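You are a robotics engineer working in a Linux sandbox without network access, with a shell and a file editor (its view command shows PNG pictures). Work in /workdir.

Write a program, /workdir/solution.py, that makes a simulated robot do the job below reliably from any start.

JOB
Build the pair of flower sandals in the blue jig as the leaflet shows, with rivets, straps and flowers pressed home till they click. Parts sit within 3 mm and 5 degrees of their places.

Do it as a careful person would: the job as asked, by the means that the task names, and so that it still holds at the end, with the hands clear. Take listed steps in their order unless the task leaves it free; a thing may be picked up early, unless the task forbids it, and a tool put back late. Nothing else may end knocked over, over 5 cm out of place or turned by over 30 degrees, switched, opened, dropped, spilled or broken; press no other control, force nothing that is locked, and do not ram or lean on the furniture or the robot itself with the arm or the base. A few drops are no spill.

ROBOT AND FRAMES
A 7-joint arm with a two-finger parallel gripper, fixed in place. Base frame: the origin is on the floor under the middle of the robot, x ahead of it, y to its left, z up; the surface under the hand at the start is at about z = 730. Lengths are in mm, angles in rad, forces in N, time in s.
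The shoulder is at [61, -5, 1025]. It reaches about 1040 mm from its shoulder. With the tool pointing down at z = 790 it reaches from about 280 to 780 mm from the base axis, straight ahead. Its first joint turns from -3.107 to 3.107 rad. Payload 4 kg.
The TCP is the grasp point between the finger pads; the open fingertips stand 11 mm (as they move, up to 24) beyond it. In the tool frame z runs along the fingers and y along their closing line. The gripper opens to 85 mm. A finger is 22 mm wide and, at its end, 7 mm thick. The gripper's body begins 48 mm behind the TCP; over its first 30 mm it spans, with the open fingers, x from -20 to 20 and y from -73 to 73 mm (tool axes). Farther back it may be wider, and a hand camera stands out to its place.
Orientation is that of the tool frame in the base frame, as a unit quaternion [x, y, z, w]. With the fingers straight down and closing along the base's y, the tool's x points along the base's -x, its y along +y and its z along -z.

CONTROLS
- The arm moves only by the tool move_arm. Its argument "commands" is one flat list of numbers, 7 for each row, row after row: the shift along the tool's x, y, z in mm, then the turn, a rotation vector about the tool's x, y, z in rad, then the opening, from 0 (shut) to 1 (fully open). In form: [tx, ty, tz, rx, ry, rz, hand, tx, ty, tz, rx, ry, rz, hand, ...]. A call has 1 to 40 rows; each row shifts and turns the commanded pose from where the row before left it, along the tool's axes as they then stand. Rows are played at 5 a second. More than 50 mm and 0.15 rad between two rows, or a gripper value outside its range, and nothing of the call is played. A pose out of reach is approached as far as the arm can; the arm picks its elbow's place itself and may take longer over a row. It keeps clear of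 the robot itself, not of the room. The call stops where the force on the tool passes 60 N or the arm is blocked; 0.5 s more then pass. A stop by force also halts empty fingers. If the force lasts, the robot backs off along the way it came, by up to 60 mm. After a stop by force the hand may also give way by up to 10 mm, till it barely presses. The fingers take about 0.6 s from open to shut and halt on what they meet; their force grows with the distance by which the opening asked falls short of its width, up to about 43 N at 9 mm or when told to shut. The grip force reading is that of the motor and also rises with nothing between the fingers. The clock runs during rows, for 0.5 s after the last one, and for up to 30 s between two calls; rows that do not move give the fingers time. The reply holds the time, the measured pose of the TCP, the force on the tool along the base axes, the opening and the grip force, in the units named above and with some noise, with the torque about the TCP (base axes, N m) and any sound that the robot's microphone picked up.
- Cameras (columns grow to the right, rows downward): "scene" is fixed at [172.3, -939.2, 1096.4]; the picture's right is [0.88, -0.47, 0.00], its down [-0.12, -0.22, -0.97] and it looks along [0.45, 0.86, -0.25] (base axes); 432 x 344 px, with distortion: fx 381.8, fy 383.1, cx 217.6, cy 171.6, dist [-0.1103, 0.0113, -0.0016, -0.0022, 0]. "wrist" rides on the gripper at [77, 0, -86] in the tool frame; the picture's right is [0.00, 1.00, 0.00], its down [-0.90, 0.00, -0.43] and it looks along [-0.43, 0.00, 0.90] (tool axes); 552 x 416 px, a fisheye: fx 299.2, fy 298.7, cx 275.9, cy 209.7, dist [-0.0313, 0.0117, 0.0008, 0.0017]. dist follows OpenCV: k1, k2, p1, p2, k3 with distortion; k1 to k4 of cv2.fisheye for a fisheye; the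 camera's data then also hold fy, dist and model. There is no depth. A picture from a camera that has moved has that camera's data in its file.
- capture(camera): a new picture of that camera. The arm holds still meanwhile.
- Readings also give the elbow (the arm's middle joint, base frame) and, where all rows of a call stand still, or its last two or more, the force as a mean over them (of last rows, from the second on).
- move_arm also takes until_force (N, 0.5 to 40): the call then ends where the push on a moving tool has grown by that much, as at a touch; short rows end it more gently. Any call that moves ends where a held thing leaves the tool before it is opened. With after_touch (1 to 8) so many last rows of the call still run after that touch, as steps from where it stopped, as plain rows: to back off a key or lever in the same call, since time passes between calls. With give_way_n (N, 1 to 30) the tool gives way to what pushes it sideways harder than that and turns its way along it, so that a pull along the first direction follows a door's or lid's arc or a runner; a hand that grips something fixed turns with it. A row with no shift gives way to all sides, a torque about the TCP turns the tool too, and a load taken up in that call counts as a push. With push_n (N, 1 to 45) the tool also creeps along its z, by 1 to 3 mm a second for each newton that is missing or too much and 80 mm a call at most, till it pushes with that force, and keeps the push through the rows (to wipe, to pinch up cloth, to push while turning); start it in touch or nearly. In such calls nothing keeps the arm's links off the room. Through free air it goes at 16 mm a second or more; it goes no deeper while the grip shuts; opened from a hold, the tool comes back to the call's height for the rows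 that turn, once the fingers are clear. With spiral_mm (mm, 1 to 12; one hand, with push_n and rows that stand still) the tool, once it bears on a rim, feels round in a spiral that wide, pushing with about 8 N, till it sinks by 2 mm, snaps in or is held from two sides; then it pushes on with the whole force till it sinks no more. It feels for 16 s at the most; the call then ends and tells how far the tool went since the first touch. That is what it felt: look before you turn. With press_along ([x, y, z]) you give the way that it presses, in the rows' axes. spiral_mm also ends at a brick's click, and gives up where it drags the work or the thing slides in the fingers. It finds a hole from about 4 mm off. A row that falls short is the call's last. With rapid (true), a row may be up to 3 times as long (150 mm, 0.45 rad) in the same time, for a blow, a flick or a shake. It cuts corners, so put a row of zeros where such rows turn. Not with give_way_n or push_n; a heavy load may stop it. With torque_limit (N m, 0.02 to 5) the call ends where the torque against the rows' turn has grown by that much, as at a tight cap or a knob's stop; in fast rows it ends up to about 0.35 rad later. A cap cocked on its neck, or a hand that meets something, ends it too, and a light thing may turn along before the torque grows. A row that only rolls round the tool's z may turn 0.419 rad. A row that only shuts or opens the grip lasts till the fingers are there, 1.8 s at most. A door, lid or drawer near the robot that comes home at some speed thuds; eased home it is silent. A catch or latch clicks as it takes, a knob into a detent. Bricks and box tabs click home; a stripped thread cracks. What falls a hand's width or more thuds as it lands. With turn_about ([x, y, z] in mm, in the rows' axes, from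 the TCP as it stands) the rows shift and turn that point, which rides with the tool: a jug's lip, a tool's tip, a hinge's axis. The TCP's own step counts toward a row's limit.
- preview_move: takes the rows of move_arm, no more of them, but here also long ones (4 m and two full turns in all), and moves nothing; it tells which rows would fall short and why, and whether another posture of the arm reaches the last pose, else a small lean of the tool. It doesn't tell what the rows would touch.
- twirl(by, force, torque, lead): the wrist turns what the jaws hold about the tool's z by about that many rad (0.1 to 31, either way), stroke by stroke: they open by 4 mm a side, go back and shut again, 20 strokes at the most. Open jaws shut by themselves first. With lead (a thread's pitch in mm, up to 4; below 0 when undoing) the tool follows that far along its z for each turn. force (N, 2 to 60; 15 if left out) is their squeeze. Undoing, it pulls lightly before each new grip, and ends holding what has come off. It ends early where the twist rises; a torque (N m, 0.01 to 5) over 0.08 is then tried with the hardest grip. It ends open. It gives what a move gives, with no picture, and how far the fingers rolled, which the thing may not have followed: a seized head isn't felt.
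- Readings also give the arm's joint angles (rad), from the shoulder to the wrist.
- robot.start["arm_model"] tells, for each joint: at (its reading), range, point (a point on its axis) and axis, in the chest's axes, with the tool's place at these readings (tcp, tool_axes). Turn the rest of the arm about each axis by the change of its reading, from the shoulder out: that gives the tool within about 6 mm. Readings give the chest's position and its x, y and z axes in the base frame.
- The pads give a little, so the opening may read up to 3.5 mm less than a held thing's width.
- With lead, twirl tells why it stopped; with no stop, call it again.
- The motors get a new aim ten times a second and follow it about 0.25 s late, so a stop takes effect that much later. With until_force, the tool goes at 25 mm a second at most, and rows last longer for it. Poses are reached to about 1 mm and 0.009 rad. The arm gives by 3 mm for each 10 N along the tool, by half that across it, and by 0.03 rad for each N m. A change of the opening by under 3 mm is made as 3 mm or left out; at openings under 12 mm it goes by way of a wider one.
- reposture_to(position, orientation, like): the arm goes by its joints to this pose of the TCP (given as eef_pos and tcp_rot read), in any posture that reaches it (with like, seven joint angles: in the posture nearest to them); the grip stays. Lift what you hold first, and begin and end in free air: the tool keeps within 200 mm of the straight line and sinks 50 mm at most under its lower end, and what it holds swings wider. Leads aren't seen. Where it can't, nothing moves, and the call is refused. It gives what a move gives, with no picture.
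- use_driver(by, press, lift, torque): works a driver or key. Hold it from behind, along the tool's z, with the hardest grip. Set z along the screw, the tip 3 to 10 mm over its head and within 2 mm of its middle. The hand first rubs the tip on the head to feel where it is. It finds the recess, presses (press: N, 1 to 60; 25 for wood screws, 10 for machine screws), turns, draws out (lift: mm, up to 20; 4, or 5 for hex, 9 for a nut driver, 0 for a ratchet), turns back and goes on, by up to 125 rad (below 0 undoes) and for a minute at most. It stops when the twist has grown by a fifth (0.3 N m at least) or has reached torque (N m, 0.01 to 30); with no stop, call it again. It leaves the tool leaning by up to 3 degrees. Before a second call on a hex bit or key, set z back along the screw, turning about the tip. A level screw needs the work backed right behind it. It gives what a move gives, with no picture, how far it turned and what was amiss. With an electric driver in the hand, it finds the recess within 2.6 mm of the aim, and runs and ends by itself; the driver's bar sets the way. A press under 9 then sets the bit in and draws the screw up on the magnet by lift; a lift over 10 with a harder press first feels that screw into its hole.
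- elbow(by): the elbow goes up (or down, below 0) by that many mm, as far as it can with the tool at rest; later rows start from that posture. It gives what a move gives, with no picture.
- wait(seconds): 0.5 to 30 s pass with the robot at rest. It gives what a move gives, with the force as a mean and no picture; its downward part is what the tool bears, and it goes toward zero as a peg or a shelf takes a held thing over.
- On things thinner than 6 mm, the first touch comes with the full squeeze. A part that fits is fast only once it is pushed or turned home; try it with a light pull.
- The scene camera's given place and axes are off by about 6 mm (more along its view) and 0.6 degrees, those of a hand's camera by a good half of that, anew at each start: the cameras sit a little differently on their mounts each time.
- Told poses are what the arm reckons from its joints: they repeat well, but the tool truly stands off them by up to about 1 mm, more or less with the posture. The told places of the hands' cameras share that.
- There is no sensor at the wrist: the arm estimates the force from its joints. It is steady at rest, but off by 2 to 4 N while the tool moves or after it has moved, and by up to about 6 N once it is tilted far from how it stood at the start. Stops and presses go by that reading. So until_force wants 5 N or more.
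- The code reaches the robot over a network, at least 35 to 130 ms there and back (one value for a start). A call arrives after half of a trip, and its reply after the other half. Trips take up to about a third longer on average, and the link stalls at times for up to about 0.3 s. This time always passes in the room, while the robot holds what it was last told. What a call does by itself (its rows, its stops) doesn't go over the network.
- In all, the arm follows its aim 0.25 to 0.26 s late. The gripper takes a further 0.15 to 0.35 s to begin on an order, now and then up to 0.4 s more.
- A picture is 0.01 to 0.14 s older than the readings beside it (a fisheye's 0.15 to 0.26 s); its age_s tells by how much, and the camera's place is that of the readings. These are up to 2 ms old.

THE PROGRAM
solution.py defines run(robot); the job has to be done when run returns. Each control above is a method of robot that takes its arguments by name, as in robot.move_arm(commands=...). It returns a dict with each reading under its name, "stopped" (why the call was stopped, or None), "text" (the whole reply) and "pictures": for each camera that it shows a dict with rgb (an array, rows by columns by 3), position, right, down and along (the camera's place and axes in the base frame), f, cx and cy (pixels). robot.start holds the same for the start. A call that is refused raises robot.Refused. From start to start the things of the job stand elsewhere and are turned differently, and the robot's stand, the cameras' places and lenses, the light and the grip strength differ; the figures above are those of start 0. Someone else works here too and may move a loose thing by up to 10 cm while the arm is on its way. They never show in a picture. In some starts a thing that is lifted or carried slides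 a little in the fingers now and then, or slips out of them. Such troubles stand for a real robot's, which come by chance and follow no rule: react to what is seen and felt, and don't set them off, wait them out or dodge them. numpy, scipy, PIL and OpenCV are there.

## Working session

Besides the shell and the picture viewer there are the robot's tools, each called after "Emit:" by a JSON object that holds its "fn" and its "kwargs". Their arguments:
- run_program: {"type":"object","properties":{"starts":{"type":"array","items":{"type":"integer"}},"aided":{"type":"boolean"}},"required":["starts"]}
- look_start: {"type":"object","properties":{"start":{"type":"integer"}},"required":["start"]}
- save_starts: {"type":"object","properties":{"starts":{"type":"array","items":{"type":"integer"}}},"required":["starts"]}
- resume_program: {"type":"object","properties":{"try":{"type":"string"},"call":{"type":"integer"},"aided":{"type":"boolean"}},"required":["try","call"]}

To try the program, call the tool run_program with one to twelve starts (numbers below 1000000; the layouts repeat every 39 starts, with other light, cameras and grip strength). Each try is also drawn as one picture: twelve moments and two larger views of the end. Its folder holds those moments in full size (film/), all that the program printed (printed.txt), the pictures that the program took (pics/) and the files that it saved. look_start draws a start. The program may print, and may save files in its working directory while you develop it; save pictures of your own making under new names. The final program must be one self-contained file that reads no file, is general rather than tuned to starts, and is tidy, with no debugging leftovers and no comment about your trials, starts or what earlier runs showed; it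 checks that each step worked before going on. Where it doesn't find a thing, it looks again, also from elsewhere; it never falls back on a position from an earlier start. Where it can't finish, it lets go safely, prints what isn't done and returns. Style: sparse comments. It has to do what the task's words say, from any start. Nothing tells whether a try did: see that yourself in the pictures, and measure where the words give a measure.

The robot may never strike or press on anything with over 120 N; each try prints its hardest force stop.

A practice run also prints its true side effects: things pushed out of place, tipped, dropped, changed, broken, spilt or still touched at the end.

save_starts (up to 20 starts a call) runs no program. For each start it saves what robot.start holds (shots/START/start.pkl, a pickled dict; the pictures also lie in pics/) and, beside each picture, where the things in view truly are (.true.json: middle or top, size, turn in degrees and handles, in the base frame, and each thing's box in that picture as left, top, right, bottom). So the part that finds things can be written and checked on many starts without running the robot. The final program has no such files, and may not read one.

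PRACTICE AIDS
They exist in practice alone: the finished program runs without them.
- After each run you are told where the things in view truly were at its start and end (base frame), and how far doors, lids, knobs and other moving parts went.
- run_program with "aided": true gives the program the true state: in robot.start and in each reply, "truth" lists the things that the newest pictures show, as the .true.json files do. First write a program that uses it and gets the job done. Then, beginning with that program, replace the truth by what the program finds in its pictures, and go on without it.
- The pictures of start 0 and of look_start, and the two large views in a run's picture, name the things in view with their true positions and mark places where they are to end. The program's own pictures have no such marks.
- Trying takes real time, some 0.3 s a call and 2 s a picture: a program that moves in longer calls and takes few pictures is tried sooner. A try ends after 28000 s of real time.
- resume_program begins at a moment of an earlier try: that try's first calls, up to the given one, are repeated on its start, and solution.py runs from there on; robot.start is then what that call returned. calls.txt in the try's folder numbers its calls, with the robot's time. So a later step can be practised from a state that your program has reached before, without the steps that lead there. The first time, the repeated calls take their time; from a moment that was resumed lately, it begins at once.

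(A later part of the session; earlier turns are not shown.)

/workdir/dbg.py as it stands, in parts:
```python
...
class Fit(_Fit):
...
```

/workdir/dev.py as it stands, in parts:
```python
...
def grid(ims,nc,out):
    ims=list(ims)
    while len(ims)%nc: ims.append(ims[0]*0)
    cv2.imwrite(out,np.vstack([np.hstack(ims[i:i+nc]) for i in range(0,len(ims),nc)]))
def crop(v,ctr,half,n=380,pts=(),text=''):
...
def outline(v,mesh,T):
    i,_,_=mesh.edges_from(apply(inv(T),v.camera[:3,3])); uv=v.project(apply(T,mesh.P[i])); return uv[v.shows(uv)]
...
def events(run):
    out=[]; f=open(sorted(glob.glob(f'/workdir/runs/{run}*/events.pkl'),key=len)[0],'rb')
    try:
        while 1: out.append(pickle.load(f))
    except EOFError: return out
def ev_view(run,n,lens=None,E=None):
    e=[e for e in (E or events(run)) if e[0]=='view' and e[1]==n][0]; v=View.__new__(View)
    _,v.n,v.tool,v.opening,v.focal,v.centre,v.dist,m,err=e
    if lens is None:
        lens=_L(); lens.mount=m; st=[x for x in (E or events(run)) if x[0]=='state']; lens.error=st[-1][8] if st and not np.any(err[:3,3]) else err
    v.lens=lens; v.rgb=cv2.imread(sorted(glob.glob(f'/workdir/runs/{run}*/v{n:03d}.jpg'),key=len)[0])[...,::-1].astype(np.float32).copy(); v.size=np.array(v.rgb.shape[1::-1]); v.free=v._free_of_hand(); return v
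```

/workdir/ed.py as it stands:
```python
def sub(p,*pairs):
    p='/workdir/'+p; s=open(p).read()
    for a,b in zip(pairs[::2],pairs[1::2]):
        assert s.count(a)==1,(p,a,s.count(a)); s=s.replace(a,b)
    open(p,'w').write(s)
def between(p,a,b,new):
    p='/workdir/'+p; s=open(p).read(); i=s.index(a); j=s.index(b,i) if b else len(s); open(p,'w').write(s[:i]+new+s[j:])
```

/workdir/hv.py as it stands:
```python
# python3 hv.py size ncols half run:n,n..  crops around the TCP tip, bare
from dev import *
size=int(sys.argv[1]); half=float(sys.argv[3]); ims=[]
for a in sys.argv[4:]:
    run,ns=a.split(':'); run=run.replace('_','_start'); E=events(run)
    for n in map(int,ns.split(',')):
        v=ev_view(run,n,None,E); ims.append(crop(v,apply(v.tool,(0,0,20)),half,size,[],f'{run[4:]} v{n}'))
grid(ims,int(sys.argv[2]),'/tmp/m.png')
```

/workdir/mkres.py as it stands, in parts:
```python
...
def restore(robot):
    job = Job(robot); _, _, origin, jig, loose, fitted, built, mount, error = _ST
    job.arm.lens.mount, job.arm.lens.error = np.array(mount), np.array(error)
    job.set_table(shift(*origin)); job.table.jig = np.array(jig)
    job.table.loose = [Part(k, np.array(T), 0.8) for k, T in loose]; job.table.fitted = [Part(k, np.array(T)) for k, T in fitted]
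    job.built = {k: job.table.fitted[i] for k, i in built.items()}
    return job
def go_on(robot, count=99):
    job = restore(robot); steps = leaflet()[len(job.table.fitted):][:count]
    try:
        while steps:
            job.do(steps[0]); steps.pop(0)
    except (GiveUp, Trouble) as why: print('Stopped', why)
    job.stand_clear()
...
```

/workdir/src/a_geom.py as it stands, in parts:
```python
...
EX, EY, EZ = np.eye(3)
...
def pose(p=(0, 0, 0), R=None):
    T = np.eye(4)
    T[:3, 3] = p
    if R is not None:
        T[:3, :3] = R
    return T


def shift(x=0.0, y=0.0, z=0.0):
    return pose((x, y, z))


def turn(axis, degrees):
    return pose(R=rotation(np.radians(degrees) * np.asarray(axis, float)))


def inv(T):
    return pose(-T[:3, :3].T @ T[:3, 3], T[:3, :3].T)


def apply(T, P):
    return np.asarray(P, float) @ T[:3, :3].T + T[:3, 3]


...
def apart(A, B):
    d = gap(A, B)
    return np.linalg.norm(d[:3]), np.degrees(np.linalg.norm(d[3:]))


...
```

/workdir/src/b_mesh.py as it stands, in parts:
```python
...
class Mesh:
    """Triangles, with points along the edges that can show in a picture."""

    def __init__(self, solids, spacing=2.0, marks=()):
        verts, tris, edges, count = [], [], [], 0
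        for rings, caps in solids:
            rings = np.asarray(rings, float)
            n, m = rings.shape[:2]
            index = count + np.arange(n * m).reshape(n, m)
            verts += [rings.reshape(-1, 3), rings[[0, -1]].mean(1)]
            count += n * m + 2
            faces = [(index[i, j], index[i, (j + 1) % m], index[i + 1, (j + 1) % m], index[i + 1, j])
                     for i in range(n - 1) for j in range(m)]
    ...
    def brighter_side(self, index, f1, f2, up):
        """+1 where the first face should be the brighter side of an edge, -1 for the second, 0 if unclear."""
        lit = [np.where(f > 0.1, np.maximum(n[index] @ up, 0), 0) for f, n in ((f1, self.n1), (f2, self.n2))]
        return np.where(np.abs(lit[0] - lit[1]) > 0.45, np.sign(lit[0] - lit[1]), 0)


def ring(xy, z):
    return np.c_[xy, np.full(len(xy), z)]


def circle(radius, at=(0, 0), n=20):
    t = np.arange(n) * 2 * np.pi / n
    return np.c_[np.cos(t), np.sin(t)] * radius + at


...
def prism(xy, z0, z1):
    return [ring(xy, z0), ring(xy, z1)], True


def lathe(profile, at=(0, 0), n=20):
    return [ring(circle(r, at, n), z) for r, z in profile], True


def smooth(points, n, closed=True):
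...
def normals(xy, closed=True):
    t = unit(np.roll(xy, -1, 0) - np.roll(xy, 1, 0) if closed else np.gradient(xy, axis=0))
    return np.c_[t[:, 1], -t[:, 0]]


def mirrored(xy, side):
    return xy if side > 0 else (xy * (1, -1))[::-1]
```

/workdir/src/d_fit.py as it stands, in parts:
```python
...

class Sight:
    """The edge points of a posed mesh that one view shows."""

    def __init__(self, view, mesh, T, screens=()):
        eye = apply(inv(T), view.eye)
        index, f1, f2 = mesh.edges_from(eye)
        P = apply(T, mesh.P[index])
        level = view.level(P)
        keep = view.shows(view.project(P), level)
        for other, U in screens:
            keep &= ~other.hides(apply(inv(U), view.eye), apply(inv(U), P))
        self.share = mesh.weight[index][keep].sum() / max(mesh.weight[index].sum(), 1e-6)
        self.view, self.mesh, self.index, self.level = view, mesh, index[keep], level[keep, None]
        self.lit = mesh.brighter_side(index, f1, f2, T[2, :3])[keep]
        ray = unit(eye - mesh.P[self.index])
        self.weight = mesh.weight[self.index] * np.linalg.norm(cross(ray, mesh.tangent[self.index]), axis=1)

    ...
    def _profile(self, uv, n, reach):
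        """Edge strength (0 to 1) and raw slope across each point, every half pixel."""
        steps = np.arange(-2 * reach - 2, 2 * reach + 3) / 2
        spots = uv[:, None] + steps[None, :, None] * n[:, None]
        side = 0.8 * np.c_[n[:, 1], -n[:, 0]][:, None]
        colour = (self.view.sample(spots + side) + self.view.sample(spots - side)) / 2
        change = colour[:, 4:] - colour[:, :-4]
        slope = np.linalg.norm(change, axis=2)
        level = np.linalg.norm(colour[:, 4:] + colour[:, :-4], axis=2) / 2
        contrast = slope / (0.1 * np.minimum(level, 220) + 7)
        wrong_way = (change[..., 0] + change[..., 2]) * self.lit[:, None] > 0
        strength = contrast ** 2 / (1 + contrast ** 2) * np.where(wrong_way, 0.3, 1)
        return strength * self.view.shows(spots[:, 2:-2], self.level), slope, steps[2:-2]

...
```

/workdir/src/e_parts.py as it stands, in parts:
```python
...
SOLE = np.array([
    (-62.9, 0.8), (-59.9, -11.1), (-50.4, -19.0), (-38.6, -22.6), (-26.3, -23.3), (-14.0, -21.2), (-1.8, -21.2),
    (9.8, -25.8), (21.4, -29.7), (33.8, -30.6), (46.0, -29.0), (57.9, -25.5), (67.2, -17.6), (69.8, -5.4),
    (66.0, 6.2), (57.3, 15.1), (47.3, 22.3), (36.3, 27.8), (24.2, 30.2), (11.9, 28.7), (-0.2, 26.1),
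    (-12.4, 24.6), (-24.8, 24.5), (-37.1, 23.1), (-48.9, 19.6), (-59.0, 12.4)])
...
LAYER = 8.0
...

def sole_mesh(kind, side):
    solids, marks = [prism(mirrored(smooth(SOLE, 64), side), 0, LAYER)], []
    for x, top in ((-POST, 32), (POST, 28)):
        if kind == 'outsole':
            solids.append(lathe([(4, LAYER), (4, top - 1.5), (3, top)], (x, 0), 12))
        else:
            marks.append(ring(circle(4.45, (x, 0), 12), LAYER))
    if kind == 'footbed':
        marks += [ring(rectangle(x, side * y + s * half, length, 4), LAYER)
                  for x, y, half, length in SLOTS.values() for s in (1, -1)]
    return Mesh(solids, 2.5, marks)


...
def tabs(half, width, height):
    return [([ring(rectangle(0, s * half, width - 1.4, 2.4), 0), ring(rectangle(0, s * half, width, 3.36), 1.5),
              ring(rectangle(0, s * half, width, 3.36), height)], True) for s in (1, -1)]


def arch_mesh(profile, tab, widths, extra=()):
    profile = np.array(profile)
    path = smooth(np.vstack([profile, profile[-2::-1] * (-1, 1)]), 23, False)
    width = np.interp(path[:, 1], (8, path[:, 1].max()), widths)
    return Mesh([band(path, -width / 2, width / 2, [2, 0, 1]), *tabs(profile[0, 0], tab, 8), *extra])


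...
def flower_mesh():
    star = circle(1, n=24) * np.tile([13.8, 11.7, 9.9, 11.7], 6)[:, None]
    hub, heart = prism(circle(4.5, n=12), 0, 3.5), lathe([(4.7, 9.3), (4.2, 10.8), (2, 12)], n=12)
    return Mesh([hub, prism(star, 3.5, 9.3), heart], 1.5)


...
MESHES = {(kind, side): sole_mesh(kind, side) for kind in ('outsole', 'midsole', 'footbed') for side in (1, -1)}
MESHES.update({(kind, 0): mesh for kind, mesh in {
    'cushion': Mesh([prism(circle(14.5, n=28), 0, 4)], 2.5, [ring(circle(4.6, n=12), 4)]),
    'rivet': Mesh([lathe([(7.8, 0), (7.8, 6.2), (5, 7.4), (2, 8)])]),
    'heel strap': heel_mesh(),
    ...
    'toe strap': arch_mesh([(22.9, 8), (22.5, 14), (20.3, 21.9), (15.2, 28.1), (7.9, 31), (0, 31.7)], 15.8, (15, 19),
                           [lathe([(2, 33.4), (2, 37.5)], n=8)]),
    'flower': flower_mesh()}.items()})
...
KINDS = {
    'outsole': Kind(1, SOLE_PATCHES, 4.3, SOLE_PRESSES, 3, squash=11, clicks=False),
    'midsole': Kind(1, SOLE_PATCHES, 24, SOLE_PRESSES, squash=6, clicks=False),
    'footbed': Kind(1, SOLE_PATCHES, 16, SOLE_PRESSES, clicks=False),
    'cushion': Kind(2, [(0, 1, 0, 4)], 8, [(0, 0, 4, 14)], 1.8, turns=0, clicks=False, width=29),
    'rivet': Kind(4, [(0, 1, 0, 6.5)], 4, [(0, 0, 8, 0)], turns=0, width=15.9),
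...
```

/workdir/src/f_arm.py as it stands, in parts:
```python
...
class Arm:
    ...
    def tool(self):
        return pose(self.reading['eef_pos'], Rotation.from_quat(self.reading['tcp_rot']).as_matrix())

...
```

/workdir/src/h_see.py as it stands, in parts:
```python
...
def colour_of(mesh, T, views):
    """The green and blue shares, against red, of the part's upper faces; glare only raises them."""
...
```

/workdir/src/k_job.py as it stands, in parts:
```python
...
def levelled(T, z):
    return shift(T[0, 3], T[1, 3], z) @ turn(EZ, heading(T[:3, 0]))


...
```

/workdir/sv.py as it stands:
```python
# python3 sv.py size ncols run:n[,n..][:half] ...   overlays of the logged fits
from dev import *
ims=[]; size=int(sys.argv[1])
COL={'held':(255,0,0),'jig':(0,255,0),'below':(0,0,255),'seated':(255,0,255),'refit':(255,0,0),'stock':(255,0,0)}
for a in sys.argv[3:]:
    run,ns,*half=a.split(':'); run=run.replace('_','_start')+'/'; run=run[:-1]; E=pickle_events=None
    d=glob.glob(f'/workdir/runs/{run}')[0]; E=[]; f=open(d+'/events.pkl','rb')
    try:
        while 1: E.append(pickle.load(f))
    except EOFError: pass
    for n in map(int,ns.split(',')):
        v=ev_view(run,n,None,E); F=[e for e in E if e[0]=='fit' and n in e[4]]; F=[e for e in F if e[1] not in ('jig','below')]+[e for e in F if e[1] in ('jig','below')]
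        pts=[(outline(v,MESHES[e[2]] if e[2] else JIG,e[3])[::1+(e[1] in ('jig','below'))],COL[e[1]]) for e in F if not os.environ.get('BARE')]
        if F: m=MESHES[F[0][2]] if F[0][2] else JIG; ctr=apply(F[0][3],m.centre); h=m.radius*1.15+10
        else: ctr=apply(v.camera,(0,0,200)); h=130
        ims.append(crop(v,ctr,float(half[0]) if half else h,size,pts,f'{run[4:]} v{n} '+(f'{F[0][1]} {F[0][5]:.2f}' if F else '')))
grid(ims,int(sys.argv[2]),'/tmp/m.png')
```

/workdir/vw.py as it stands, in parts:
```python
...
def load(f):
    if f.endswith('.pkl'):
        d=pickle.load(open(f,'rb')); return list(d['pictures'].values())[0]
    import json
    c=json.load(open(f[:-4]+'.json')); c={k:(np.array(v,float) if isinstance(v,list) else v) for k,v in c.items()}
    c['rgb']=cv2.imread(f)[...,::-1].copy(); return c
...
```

```bash
cd /workdir && cut -c1-200 runs/014_start3/log.txt | sed -n 331,420p | grep -v "settle\|work v"; echo; grep -n "STEP" runs/014_start5/log.txt | tail -3; cut -c1-190 runs/014_start5/log.txt | awk '/STEP left rivet/{n++} n>=1' | grep -v "settle\|work v\|refit\|grip" | head -70
```

```text
 924 c719   grip 49.3 of 49.1 f24 off [0.3 1.  0.7] [-0.3 -0.1 -0.2]
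 932 c723   held v126 True ['0.51', '0.51', '0.38', '0.36', '0.43', '0.44', '0.28'] share 1.00 [ 0.2 -1.2 -0.4] [-0.1 -0.2  0.4] loose [ 0.2 -1.2 -0.4] [-0.1 -0.2  0.4]
 938 c729   lower f6 left 2.6  F[-2.1  0.9  4.5] xy[ 0.1 -0.1] w49.3
 941 c733   seated True 0.79/0.88 [-0.3  0.1  1.7] [0.1 0.2 0.4]
 947 c739       ! move_arm ['heard: snap']
 949 c739   lower f40 left 15.7  F[-5.1 -0.1 20.8] xy[2.3 0.4] w0.0
 950 c740   press 40 height -3.3 snapped True
 955 c744   lower f40 left 18.5  F[-12.   -0.3  23.6] xy[0.9 0.4] w0.0
 956 c745   press 50 height -0.5 snapped True
 956 c745 == STEP right toe strap q [ 0.2  1.   0.   0.9 -0.   1.3 -0.2] wall 1606
 956 c745  pick ('toe strap', 0) stage [477.3 -60.7 763.7] yaw 165 pitch -26 w49 g8 -> [ 516.3 -117.4  759.9] yaw 30 pitch 60
 968 c751   refit v129 ('toe strap', 0) 0.60 [497.9 -66.6 746.4] y-15.3 t86.0 moved [ 1.2 -0.9 -0.4] [-0.1  0.2 -0.5]
 972 c753   lower f8 left -0.2  F[-2.1  1.9 -0.8] xy[0.7 0.8] w65.3
 973 c754   grip 49.3 of 49.1 f24 off [ 0.2 -1.  -0.2] [ 0.  -0.2 -0.1]
 980 c758   held v130 True ['0.64', '0.64', '0.52', '0.53', '0.63', '0.49', '0.54'] share 1.00 [ 0.7  0.7 -0.3] [ 0.3  0.5 -0.3] loose [ 0.7  0.7 -0.3] [ 0.3  0.5 -0.3]
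 984 c760   lower f8 left 8.2 STOP F[0.2 3.4 0.9] xy[-0.4 -0.2] w49.3
 987 c762  pick ('toe strap', 0) final [ 529.4 -109.7  766.5] yaw -150 pitch 0 w49 g8 -> [699.1  11.3 796.7] yaw -1 pitch 0
 998 c768   refit v132 ('toe strap', 0) 0.63 [ 528.8 -110.6  739.4] y-150.1 t0.0 moved [-0.6 -0.9  0.6] [ 0.  -0.  -0.3]
1000 c770   lower f6 left -0.3  F[-0.4  2.6 -0.1] xy[0.6 0.2] w64.3
1002 c771   grip 49.3 of 49.1 f25 off [0.6 0.2 0.1] [ 0.2 -0.2 -0.2]
1009 c775   held v133 True ['0.46', '0.45', '0.42', '0.39', '0.30', '0.40', '0.30'] share 1.00 [-0.1 -0.3  0.9] [-0.8 -0.4 -0.1] loose [-0.1 -0.3  0.9] [-0.8 -0.4 -0.1]
1017 c783   lower f6 left 2.3  F[-2.3  0.7  3.4] xy[0.8 0.2] w49.3
1020 c787   seated True 0.64/0.89 [ 0.5 -0.6  2.3] [-0.3 -0.2  0. ]
1028 c793   lower f40 left 16.3  F[-4.9 -1.1 20.2] xy[1.7 0.3] w0.0
1029 c794   press 40 height -2.7 snapped False
1032 c798       ! move_arm ['heard: snap']
1034 c798   lower f40 left 15.8  F[-4.5 -0.3 20.2] xy[ 1.5 -0.5] w0.0
1035 c799   press 50 height -3.2 snapped True
1035 c799  TROUBLE the part did not go home [700.  11. 788.]
1048 c810 stock v135 ('toe strap', 0) gone [] new [] missing [('toe strap', 0)]
1078 c834 stock v138 ('toe strap', 0) gone [] new [] missing [('toe strap', 0)]
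1118 c858 stock v146 ('toe strap', 0) gone [] new [] missing [('toe strap', 0)]
1158 c882 stock v154 ('toe strap', 0) gone [] new [] missing [('toe strap', 0)]
1158 c883       ! move_arm ['out of reach, approached as far as the arm can: row 5 (row 5: joint 6 at its end (1 is at the shoulder); short by 12.0 mm and 0.0 rad)']

96: 297 c244 == STEP left rivet q [ 0.3  0.7  0.3  1.5 -0.3  0.9  0.1] wall 430
131: 370 c318 == STEP right rivet q [ 0.4  0.8  0.3  1.4 -0.2  1.  -0.1] wall 694
146: 406 c348 == STEP left rivet q [ 0.3  0.7  0.3  1.5 -0.3  0.9  0.1] wall 757
 297 c244 == STEP left rivet q [ 0.3  0.7  0.3  1.5 -0.3  0.9  0.1] wall 430
 297 c244  pick ('rivet', 0) final [510.2  58.3 764.4] yaw -0 pitch 1 w16 g8 -> [582.  153.4 806.4] yaw -2 pitch 0
 306 c252   lower f6 left 0.3  F[1.8 0.9 0.1] xy[-0.   0.6] w31.7
 312 c257   held v49 True ['0.48', '0.54', '0.39', '0.33', '0.50', '0.54', '0.53'] share 0.83 [ 2.6 -0.5 -4.1] [0.  4.8 0.1] loose [ 2.6 -0.5 -4.1] [0.  4.8 0.1]
 316 c261   lower f6 left 5.8 STOP F[ 2.4 -2.   1.2] xy[ 0.5 -0.3] w16.1
 319 c265   held v50 True ['0.49', '0.52', '0.51', '0.39', '0.39', '0.50', '0.51'] share 1.00 [ 0.1 -0.3  0.1] [ 0.1  0.1 -0.1] loose [-0.8 -0.4  1.4] [ 0.3  0.8 -0.2]
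 322 c267   lower f6 left 5.7 STOP F[ 2.2 -0.4  0.4] xy[ 0.5 -0.4] w16.1
 325 c271   held v51 True ['0.53', '0.57', '0.50', '0.44', '0.56', '0.57', '0.57'] share 1.00 [-0.1 -0.   0.1] [ 0.1  0.4 -0.1] loose [-0.6 -0.   1. ] [ 0.2  3.  -0.1]
 332 c279   lower f6 left 5.4 STOP F[-1.1 -0.5  0.5] xy[0.9 0. ] w16.1
 335 c283   held v52 True ['0.54', '0.55', '0.50', '0.40', '0.40', '0.55', '0.55'] share 1.00 [-0.  -0.1  0.1] [ 0.1  0.  -0.1] loose [-0.8 -0.1  1.2] [ 0.3 -0.2 -0. ]
 340 c289   lower f6 left 5.2 STOP F[ 1.8 -0.4  2.3] xy[ 1.5 -0.8] w16.1
 344 c293   held v53 True ['0.52', '0.55', '0.55', '0.41', '0.55', '0.55', '0.55'] share 1.00 [-0.1 -0.2  0.1] [0.2 0.4 0. ] loose [-0.3 -0.2  0.7] [0.2 3.5 0.1]
 352 c301   lower f6 left 4.8 STOP F[1.2 0.5 0.1] xy[ 0.2 -0.7] w16.1
 355 c305   held v54 True ['0.49', '0.49', '0.51', '0.33', '0.43', '0.50', '0.51'] share 1.00 [0.1 0.2 0.1] [ 0.1 -0.1 -0.1] loose [-1.3  0.2  2. ] [-0.1 -3.3 -0.1]
 359 c309   lower f6 left 4.6  F[-0.3  1.5  6.1] xy[ 0.4 -0. ] w16.1
 363 c313   seated True 0.66/1.00 [-1.1 -0.3  1.5] [-0.4  0.6  0. ]
 367 c317       ! move_arm ['heard: snap']
 368 c317   lower f40 left 18.4  F[-6.6 -1.2 28.9] xy[0.9 0.6] w0.0
 370 c318   press 40 height -0.6 snapped True
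 370 c318 == STEP right rivet q [ 0.4  0.8  0.3  1.4 -0.2  1.  -0.1] wall 694
 370 c318  pick ('rivet', 0) final [437.8 114.2 764. ] yaw 150 pitch -0 w16 g8 -> [581.3  58.1 806.6] yaw 1 pitch 0
 382 c326   lower f6 left 0.4  F[ 1.7 -1.1  1.3] xy[-0.4 -0.2] w31.9
 390 c331   held v58 True ['0.48', '0.49', '0.49', '0.34', '0.36', '0.50', '0.49'] share 1.00 [-0.1 -0.7 -0.1] [-0.  -0.2  0. ] loose [-0.3 -0.8  1.9] [-0.1 12.   0.2]
 396 c338   lower f6 left 3.2 STOP F[ 0.4  2.6 -0.5] xy[1.  0.6] w16.1
 399 c342   seated True 0.55/1.00 [-1.1 -0.   1.9] [ 0.4 -1.9 -0. ]
 404 c347       ! move_arm ['heard: snap']
 405 c347   lower f40 left 19.0  F[-8.7  0.5 32.2] xy[0.  0.3] w0.0
 406 c348   press 40 height -0.0 snapped True
 406 c348 == STEP left rivet q [ 0.3  0.7  0.3  1.5 -0.3  0.9  0.1] wall 757
 406 c348  pick ('rivet', 0) final [457.6 193.2 763.8] yaw -0 pitch 0 w16 g8 -> [654.1 151.5 802.2] yaw -2 pitch 0
 416 c356   lower f6 left -0.4  F[ 0.1  0.4 -1.4] xy[-0.2  0.3] w31.9
 421 c361   held v62 True ['0.53', '0.55', '0.45', '0.45', '0.47', '0.56', '0.53'] share 1.00 [-0.  -0.6 -0.1] [ 0.  -0.1  0. ] loose [ 1.2 -0.6 -1.8] [-0.1  8.  -0.1]
 424 c364   lower f6 left 2.4  F[ 1.  -0.5  5.3] xy[0.8 0.1] w16.1
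 427 c368   seated False 0.44/1.00 [0.6 0.2 1. ] [-0.8 -0.5  0.1]
 427 c368  TROUBLE the part is not on its seat [654. 152. 781.]
 440 c380 stock v64 ('rivet', 0) gone [] new ["('rivet', 0) [655. 153. 782.] t0 0.55"] missing []
 440 c380  pick ('rivet', 0) final [655.2 152.6 802.7] yaw 120 pitch 0 w16 g8 -> [655.  153.  801.7] yaw -0 pitch 0
 473 c388   lower f6 left 0.8  F[ 0.7  1.5 -1. ] xy[ 0.5 -0.7] w31.9
 480 c393   held v69 True ['0.46', '0.60', '0.43', '0.43', '0.38', '0.60', '0.49'] share 1.00 [-0.3 -0.4  1.7] [ 0.  11.7 -0.1] loose [-0.3 -0.4  1.7] [ 0.  11.7 -0.1]
 486 c398   lower f6 left 2.0  F[-1.  -0.6  3. ] xy[ 0.1 -0.1] w15.6
 488 c402   seated False 0.43/1.00 [ 0.4 -0.   0.4] [-0.1 -0.3 -0. ]
 488 c402  TROUBLE the part is not on its seat [655. 153. 781.]
 500 c413 stock v71 ('rivet', 0) gone [] new ["('rivet', 0) [650.  85. 784.] t88 0.56"] missing []
 500 c413  pick ('rivet', 0) final [461.9 267.5 764.1] yaw 30 pitch 1 w16 g8 -> [655.2 152.7 802.7] yaw -0 pitch 0
 511 c421   lower f6 left -0.1  F[ 0.8  2.  -0.6] xy[0.6 0.3] w31.7
 516 c426   held v76 True ['0.41', '0.43', '0.42', '0.37', '0.44', '0.46', '0.37'] share 1.00 [-1.6 -0.3  1.6] [-0.1 17.8  0.3] loose [-1.6 -0.3  1.6] [-0.1 17.8  0.3]
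 523 c434       ! move_arm ['heard: snap']
 524 c434   lower f6 left 3.8 STOP F[1.2 0.6 1.8] xy[-0.5  0.1] w15.6
 527 c438   seated False 0.26/1.00 [-1.2 -0.1  1.8] [ 0.6 -1.5 -0. ]
 527 c438  TROUBLE the part is not on its seat [655. 153. 781.]
 539 c449 stock v78 ('rivet', 0) gone [] new ["('rivet', 0) [656. 153. 787.] t162 0.59"] missing []
 577 c458 stock v81 ('rivet', 0) gone [] new [] missing []
 577 c458  DRAG ('rivet', 0) [650.6  85.4 810.1] yaw 0 pitch 0 [ -28.5 -106.3    0. ]
 606 c460   lower f7 left -1.1  F[ 1.3 -0.5  0.4] xy[-1.6  0.5] w0.0
 616 c470 stock v84 ('rivet', 0) gone [] new ["('rivet', 0) [648. 123. 786.] t73 0.60"] missing []
 655 c479 stock v87 ('rivet', 0) gone [(('rivet', 0), array([648., 123., 786.]))] new [] missing [('rivet', 0)]
 686 c488 stock v90 ('rivet', 0) gone [] new ["('rivet', 0) [650.  86. 780.] t112 0.55"] missing []
 686 c488  DRAG ('rivet', 0) [651.  154.  816.4] yaw 0 pitch 0 [-45.   77.9   0. ]
 721 c490   lower f7 left 7.8 STOP F[1.5 1.2 2. ] xy[-0.6  1.5] w0.0
 734 c501 stock v93 ('rivet', 0) gone [(('rivet', 0), array([650.,  86., 780.]))] new ["('rivet', 0) [653. 152. 781.] t0 0.51"] missing [('rivet', 0)]
 734 c501  pick ('rivet', 0) final [652.8 152.4 802.6] yaw 90 pitch -0 w16 g8 -> [653.1 153.4 802.7] yaw -0 pitch 0
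 742 c507  TROUBLE the part is not where it was [653. 152. 781.]
 755 c518 stock v98 ('rivet', 0) gone [] new ["('rivet', 0) [647.  35. 784.] t87 0.51", "('rivet', 0) [638.  91. 775.] t89 0.48"] missing []
 755 c518  pick ('rivet', 0) stage [648.   14.1 796.4] yaw -86 pitch -42 w16 g8 -> [620.7 -44.8 765. ] yaw -120 pitch 45
 769 c524  TROUBLE the part is not where it was [647.  35. 784.]
 783 c535 stock v103 ('rivet', 0) gone [(('rivet', 0), array([638.,  91., 775.]))] new ["('rivet', 0) [648. 125. 785.] t81 0.53"] missing [('rivet', 0)]
```

```bash
cd /workdir && python3 - <<'EOF'
import json,glob
seen=set()
for f in sorted(glob.glob('shots/*/pics/*.true.json'))[:12]:
    d=json.load(open(f))
    for t in (d if isinstance(d,list) else d.get('things',d)):
        if t['name'] not in seen: seen.add(t['name']); print({k:v for k,v in t.items() if k!='box'})
EOF
BARE=1 python3 sv.py 260 5 014_3:59,60,62,63,64,77,81,85:14 014_5:55,59,63,70,47,48,57:14
```

```text
{'name': 'left outsole', 'centre': [735.0, 175.0, 755.0], 'size': [61.0, 133.0, 32.0], 'yaw': -90.0, 'tilt': 0, 'foot_top_z': [739.0, 771.0]}
{'name': 'left midsole', 'centre': [735.0, 275.0, 743.0], 'size': [61.0, 133.0, 8.0], 'yaw': -90.0, 'tilt': 0, 'foot_top_z': [739.0, 747.0]}
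{'name': 'left footbed', 'centre': [762.0, 462.0, 741.0], 'size': [61.0, 133.0, 8.0], 'yaw': 85.0, 'tilt': 12, 'foot_top_z': [729.0, 752.0]}
{'name': 'heel cushion', 'centre': [520.0, 60.0, 749.0], 'size': [29.0, 29.0, 4.0], 'yaw': -90.0, 'tilt': 0, 'foot_top_z': [747.0, 751.0]}
{'name': 'right outsole', 'centre': [735.0, -165.0, 755.0], 'size': [61.0, 133.0, 32.0], 'yaw': -90.0, 'tilt': 0, 'foot_top_z': [739.0, 771.0]}
{'name': 'right midsole', 'centre': [735.0, -265.0, 743.0], 'size': [61.0, 133.0, 8.0], 'yaw': -90.0, 'tilt': 0, 'foot_top_z': [739.0, 747.0]}
{'name': 'right footbed', 'centre': [749.0, -455.0, 741.0], 'size': [61.0, 133.0, 8.0], 'yaw': -17.0, 'tilt': 7, 'foot_top_z': [729.0, 754.0]}
{'name': 'sole rivet', 'centre': [579.0, -90.0, 743.0], 'size': [16.0, 16.0, 8.0], 'yaw': 145.0, 'tilt': 0, 'foot_top_z': [739.0, 747.0]}
{'name': 'toe strap', 'centre': [577.0, 41.0, 748.0], 'size': [49.0, 20.0, 38.0], 'yaw': -43.0, 'tilt': 86, 'foot_top_z': [737.0, 759.0]}
{'name': 'flower button', 'centre': [473.0, 133.0, 745.0], 'size': [25.0, 25.0, 12.0], 'yaw': 155.0, 'tilt': 0, 'foot_top_z': [739.0, 751.0]}
{'name': 'instep strap', 'centre': [519.0, 0.0, 747.0], 'size': [38.0, 18.0, 47.0], 'yaw': -146.0, 'tilt': 87, 'foot_top_z': [737.0, 757.0]}
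{'name': 'heel strap', 'centre': [540.0, 344.0, 747.0], 'size': [38.0, 34.0, 40.0], 'yaw': 154.0, 'tilt': 50, 'foot_top_z': [722.0, 773.0]}
```

View /tmp/m.png

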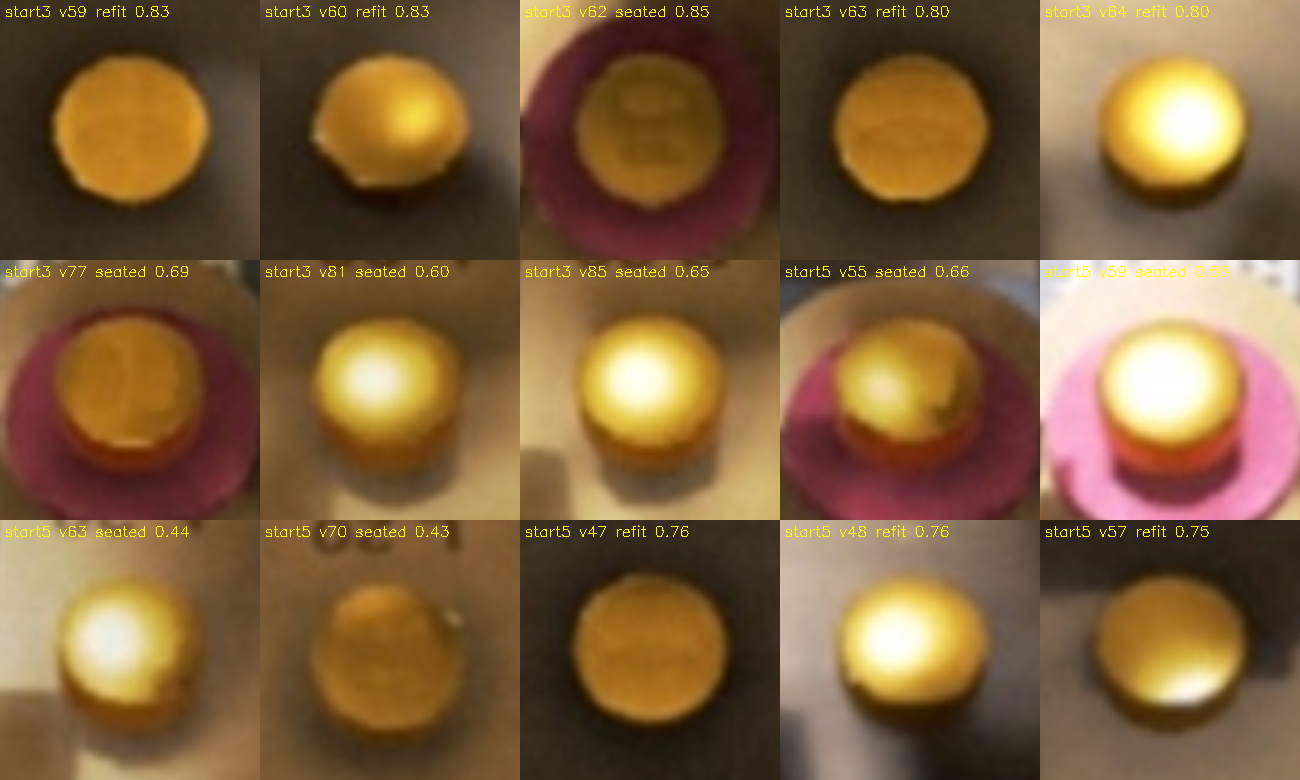

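```bash
cd /workdir
cat > data.py <<'EOF'
from dev import *
def samples(name, tags=('refit',), runs=('014_start2','014_start3','014_start5','014_start7'), least=0.6):
    out=[]
    for run in runs:
        E=events(run)
        for e in E:
            if e[0]=='fit' and e[1] in tags and e[2] and e[2][0]==name and e[5]>least:
                out.append((run,e[1],e[2],e[3],[ev_view(run,n,None,E) for n in e[4]]))
    return out
def climb(f,x,steps,rounds=3):
    x=np.array(x,float); steps=np.array(steps,float); best=f(x); print('start %.4f'%best)
    for r in range(rounds):
        for k in range(len(x)):
            for s in (1,-1):
                moved=False
                while 1:
                    y=x.copy(); y[k]+=s*steps[k]; v=f(y)
                    if v>best+1e-4: x,best,moved=y,v,True
                    else: break
                if moved: break
        steps/=2; print(r,x,'%.4f'%best,flush=True)
    return x
EOF
cat > s1.py <<'EOF'
from data import *
S=[s for s in samples('rivet',least=0.7)]; print(len(S))
H=[s for s in samples('rivet',('held',),least=0.3)]
seen=set(); H2=[]
for run,tag,key,T,V in H:
    v=V[0]; H2.append(v)
print(len(H2))
def mesh(x):
    rc,zc,r,z1,z2=x
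    return Mesh([lathe([(rc,0),(rc,zc)]), lathe([(r-0.5,zc-0.05),(r,z1),(r-1.6,z2),(2.5,7.95)])],1.5)
def f(x):
    m=mesh(x)
    a=[Fit(m,T,V,[1,1,.5,.002,.002,.01],(1.5,1.2,1)).score for _,_,_,T,V in S]
    b=[Fit(m,shift(z=23.6)@turn(EX,180)@shift(z=-1.2),[v],[0.7,0.7,.7,.002,.002,.01],(2,1.5,1.2,1),riding=True).score for v in H2]
    return np.mean(a)+np.mean(b)
old=MESHES['rivet',0]
print('old',np.mean([Fit(old,T,V,[1,1,.5,.002,.002,.01],(1.5,1.2,1)).score for _,_,_,T,V in S]))
for v in H2[:3]: print([ (inv(v.tool)@T)[:3,3] for _,_,_,T,V in H if V[0] is v])
x=climb(f,[7.4,5,7.9,5.8,7.2],[.4,.6,.2,.4,.4])
m=mesh(x); ims=[]
for v in H2[::2][:10]:
    F=Fit(m,shift(z=23.6)@turn(EX,180)@shift(z=-1.2),[v],[0.7,0.7,.7,.002,.002,.01],(2,1.5,1.2,1),riding=True); T=v.tool@F.pose
    ims.append(crop(v,apply(T,m.centre),13,260,[(outline(v,m,T),(255,0,0))],'%.2f %s'%(F.score,F.pose[:3,3].round(1))))
grid(ims,5,'/tmp/m.png')
EOF
time python3 s1.py
```

```text
10
17
old 0.7663098732638567
[array([-3.1 , -0.18, 30.46])]
[array([-1.61, -0.16, 26.4 ])]
[array([-1.85, -0.14, 32.83])]
start 1.1402
0 [7.8 6.8 7.5 6.2 7.2] 1.2521
1 [7.8 6.8 7.5 6.2 7.2] 1.2521
2 [7.8 6.8 7.5 6.2 7.2] 1.2521
real	0m6.226s
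user	0m6.285s
sys	0m0.120s
```

View /tmp/m.png

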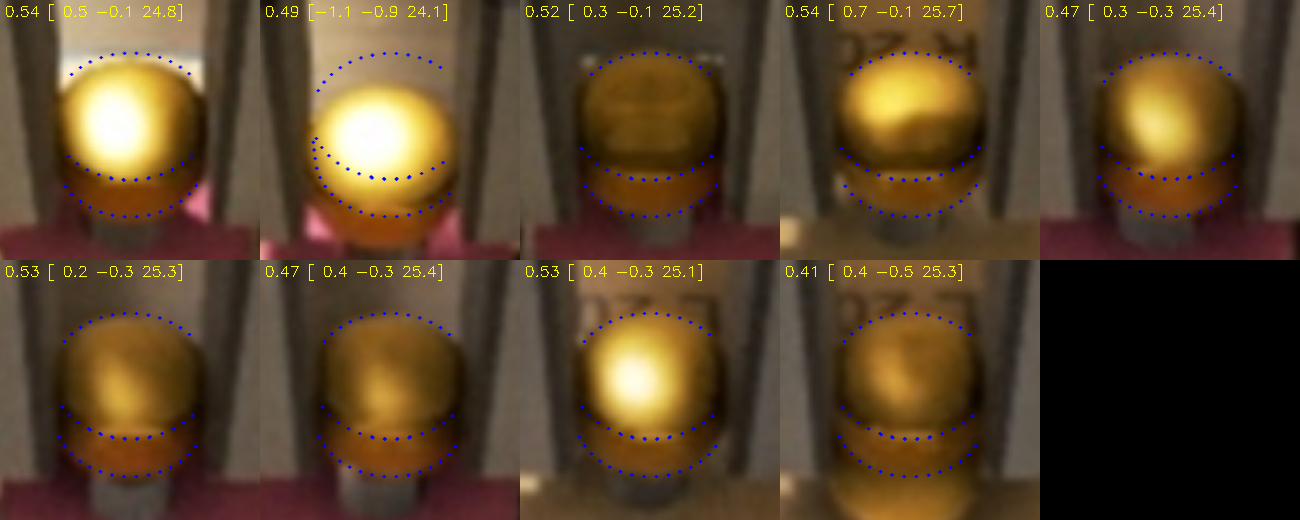

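```bash
cd /workdir && cp -r src src_v1 && python3 hv.py 260 5 36 014_3:53,88,91,102,105,123,126,133,116,98 && cp /tmp/m.png /tmp/m1.png && python3 - <<'EOF'
from data import *
# colours of each kind in close views
for name in KINDS:
    S=samples(name,('refit','stock'),least=0.6); out=[]
    for run,tag,key,T,V in S:
        g,b=colour_of(MESHES[key],T,V[:1]); out.append((g,b))
    print(name,len(S),np.nanpercentile(out,[5,50,95],axis=0).T.round(2).tolist())
EOF
```

```text
outsole 16 [[0.91, 0.94, 1.01], [0.73, 0.81, 1.0]]
midsole 20 [[0.74, 0.83, 0.95], [0.28, 0.35, 0.75]]
footbed 12 [[0.72, 0.9, 0.94], [0.4, 0.61, 0.77]]
cushion 12 [[0.38, 0.68, 0.72], [0.41, 0.8, 0.83]]
rivet 29 [[0.65, 0.72, 0.89], [0.17, 0.25, 0.43]]
heel strap 12 [[0.75, 0.83, 0.87], [0.48, 0.57, 0.7]]
instep strap 12 [[0.86, 0.97, 0.99], [0.65, 0.91, 0.96]]
toe strap 11 [[0.46, 0.62, 0.73], [0.44, 0.63, 0.78]]
flower 7 [[0.75, 0.94, 0.97], [0.2, 0.63, 0.79]]
```

View /tmp/m1.png

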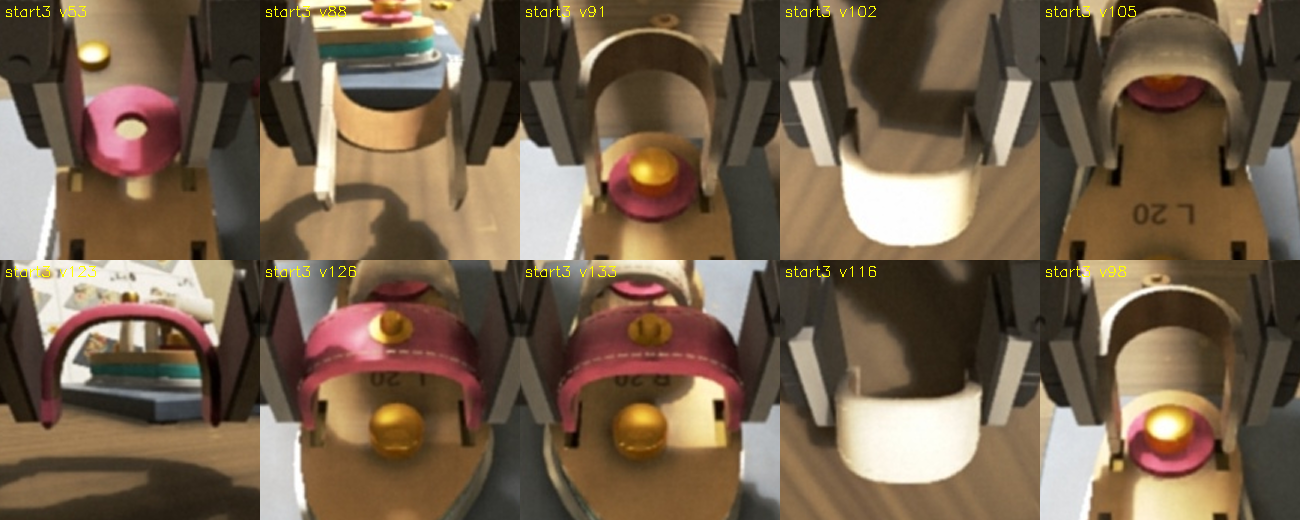

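```bash
cd /workdir && python3 - <<'EOF'
from ed import *
sub('src/b_mesh.py','''    """Triangles, with points along the edges that can show in a picture."""

    def __init__(self, solids, spacing=2.0, marks=()):
''','''    """Triangles, with points along the edges that can show in a picture; tint is what sets its colour apart."""

    def __init__(self, solids, spacing=2.0, marks=(), tint=None):
        self.tint = tint
''')
sub('src/d_fit.py','''        self.lit = mesh.brighter_side(index, f1, f2, T[2, :3])[keep]
''','''        self.lit = mesh.brighter_side(index, f1, f2, T[2, :3])[keep, None]
        self.rim = np.where(f1 * f2 < 0, np.sign(f1), 0)[keep, None]
''','''        wrong_way = (change[..., 0] + change[..., 2]) * self.lit[:, None] > 0
        strength = contrast ** 2 / (1 + contrast ** 2) * np.where(wrong_way, 0.3, 1)
''','''        wrong_way = (change[..., 0] + change[..., 2]) * self.lit > 0
        strength = contrast ** 2 / (1 + contrast ** 2) * np.where(wrong_way, 0.3, 1)
        if self.mesh.tint is not None:
            hue = np.log(colour + 15) @ self.mesh.tint
            fade = (hue[:, :-4] - hue[:, 4:]) / FADE
            tinted = np.maximum(fade * np.where(self.rim, self.rim, self.lit), 0) ** 2
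            strength = np.maximum(strength * np.where(fade * self.rim < -WRONG, 0.3, 1), tinted / (1 + tinted))
''','''class Sight:''','''FADE, WRONG = 0.1, 0.5


class Sight:''')
sub('src/e_parts.py','''def sole_mesh(kind, side):
    solids, marks = [prism(mirrored(smooth(SOLE, 64), side), 0, LAYER)], []
''','''YELLOW, PINK = np.array([1, 0, -1]), np.array([1, -1, 0])
INSET, RINGR = 1.2, 5.5


def sole_mesh(kind, side):
    outline, border = mirrored(smooth(SOLE, 64), side), INSET * (kind == 'midsole')
    solids, marks = [([ring(outline, 0), ring(outline - border * normals(outline), LAYER)], True)], []
''','''marks.append(ring(circle(4.45, (x, 0), 12), LAYER))''','''marks.append(ring(circle(RINGR if border else 4.45, (x, 0), 12), LAYER))''',
'''    return Mesh(solids, 2.5, marks)
''','''    return Mesh(solids, 2.5, marks, YELLOW if border else None)
''','''def arch_mesh(profile, tab, widths, extra=()):''','''def arch_mesh(profile, tab, widths, extra=(), tint=None):''',
'''*tabs(profile[0, 0], tab, 8), *extra])''','''*tabs(profile[0, 0], tab, 8), *extra], tint=tint)''',
'''heart], 1.5)''','''heart], 1.5, tint=YELLOW)''',
'''[ring(circle(4.6, n=12), 4)]),''','''[ring(circle(4.6, n=12), 4)], PINK),''',
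'''Mesh([lathe([(7.8, 0), (7.8, 6.2), (5, 7.4), (2, 8)])]),''','''Mesh([lathe([(7.8, 0), (7.8, 6.2), (5, 7.4), (2, 8)])], 1.5, tint=YELLOW),''',
'''[lathe([(2, 33.4), (2, 37.5)], n=8)]),''','''[lathe([(2, 33.4), (2, 37.5)], n=8)], PINK),''')
EOF
cat > s2.py <<'EOF'
from data import *
S=samples('midsole',least=0.75); print(len(S))
import data
def f(x):
    data.sole_mesh.__globals__.update(INSET=x[0],RINGR=x[1]); M={s:sole_mesh('midsole',s) for s in (1,-1)}
    return np.mean([Fit(M[k[1]],levelled(T,T[2,3]),V,[1,1,.7,.002,.002,.01],(1.5,1.2,1)).score for _,_,k,T,V in S])
x=climb(f,[1.2,5.5],[.3,.3]); f(x); ims=[]
for _,_,k,T,V in S[:3]:
    m=sole_mesh('midsole',k[1]); F=Fit(m,levelled(T,T[2,3]),V,[1,1,2,.002,.002,.01],(1.5,1.2,1)); print(F.pose[:3,3],T[:3,3],F.score)
    for v in V: ims.append(crop(v,apply(T,m.centre),75,450,[(outline(v,m,F.pose),(255,0,0))]))
grid(ims,3,'/tmp/m.png')
EOF
python3 s2.py
```

```text
9
start 0.6612
0 [1.5 4.9] 0.7109
1 [1.65 4.75] 0.7220
2 [1.72 4.75] 0.7229
[581.24 274.88 738.21] [581.55 274.9  738.77] 0.7172593964644689
[681.65 325.32 738.2 ] [681.78 325.33 738.46] 0.7597017687894767
[ 681.6  -214.23  737.98] [ 681.81 -214.22  738.7 ] 0.7794414072391114
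```

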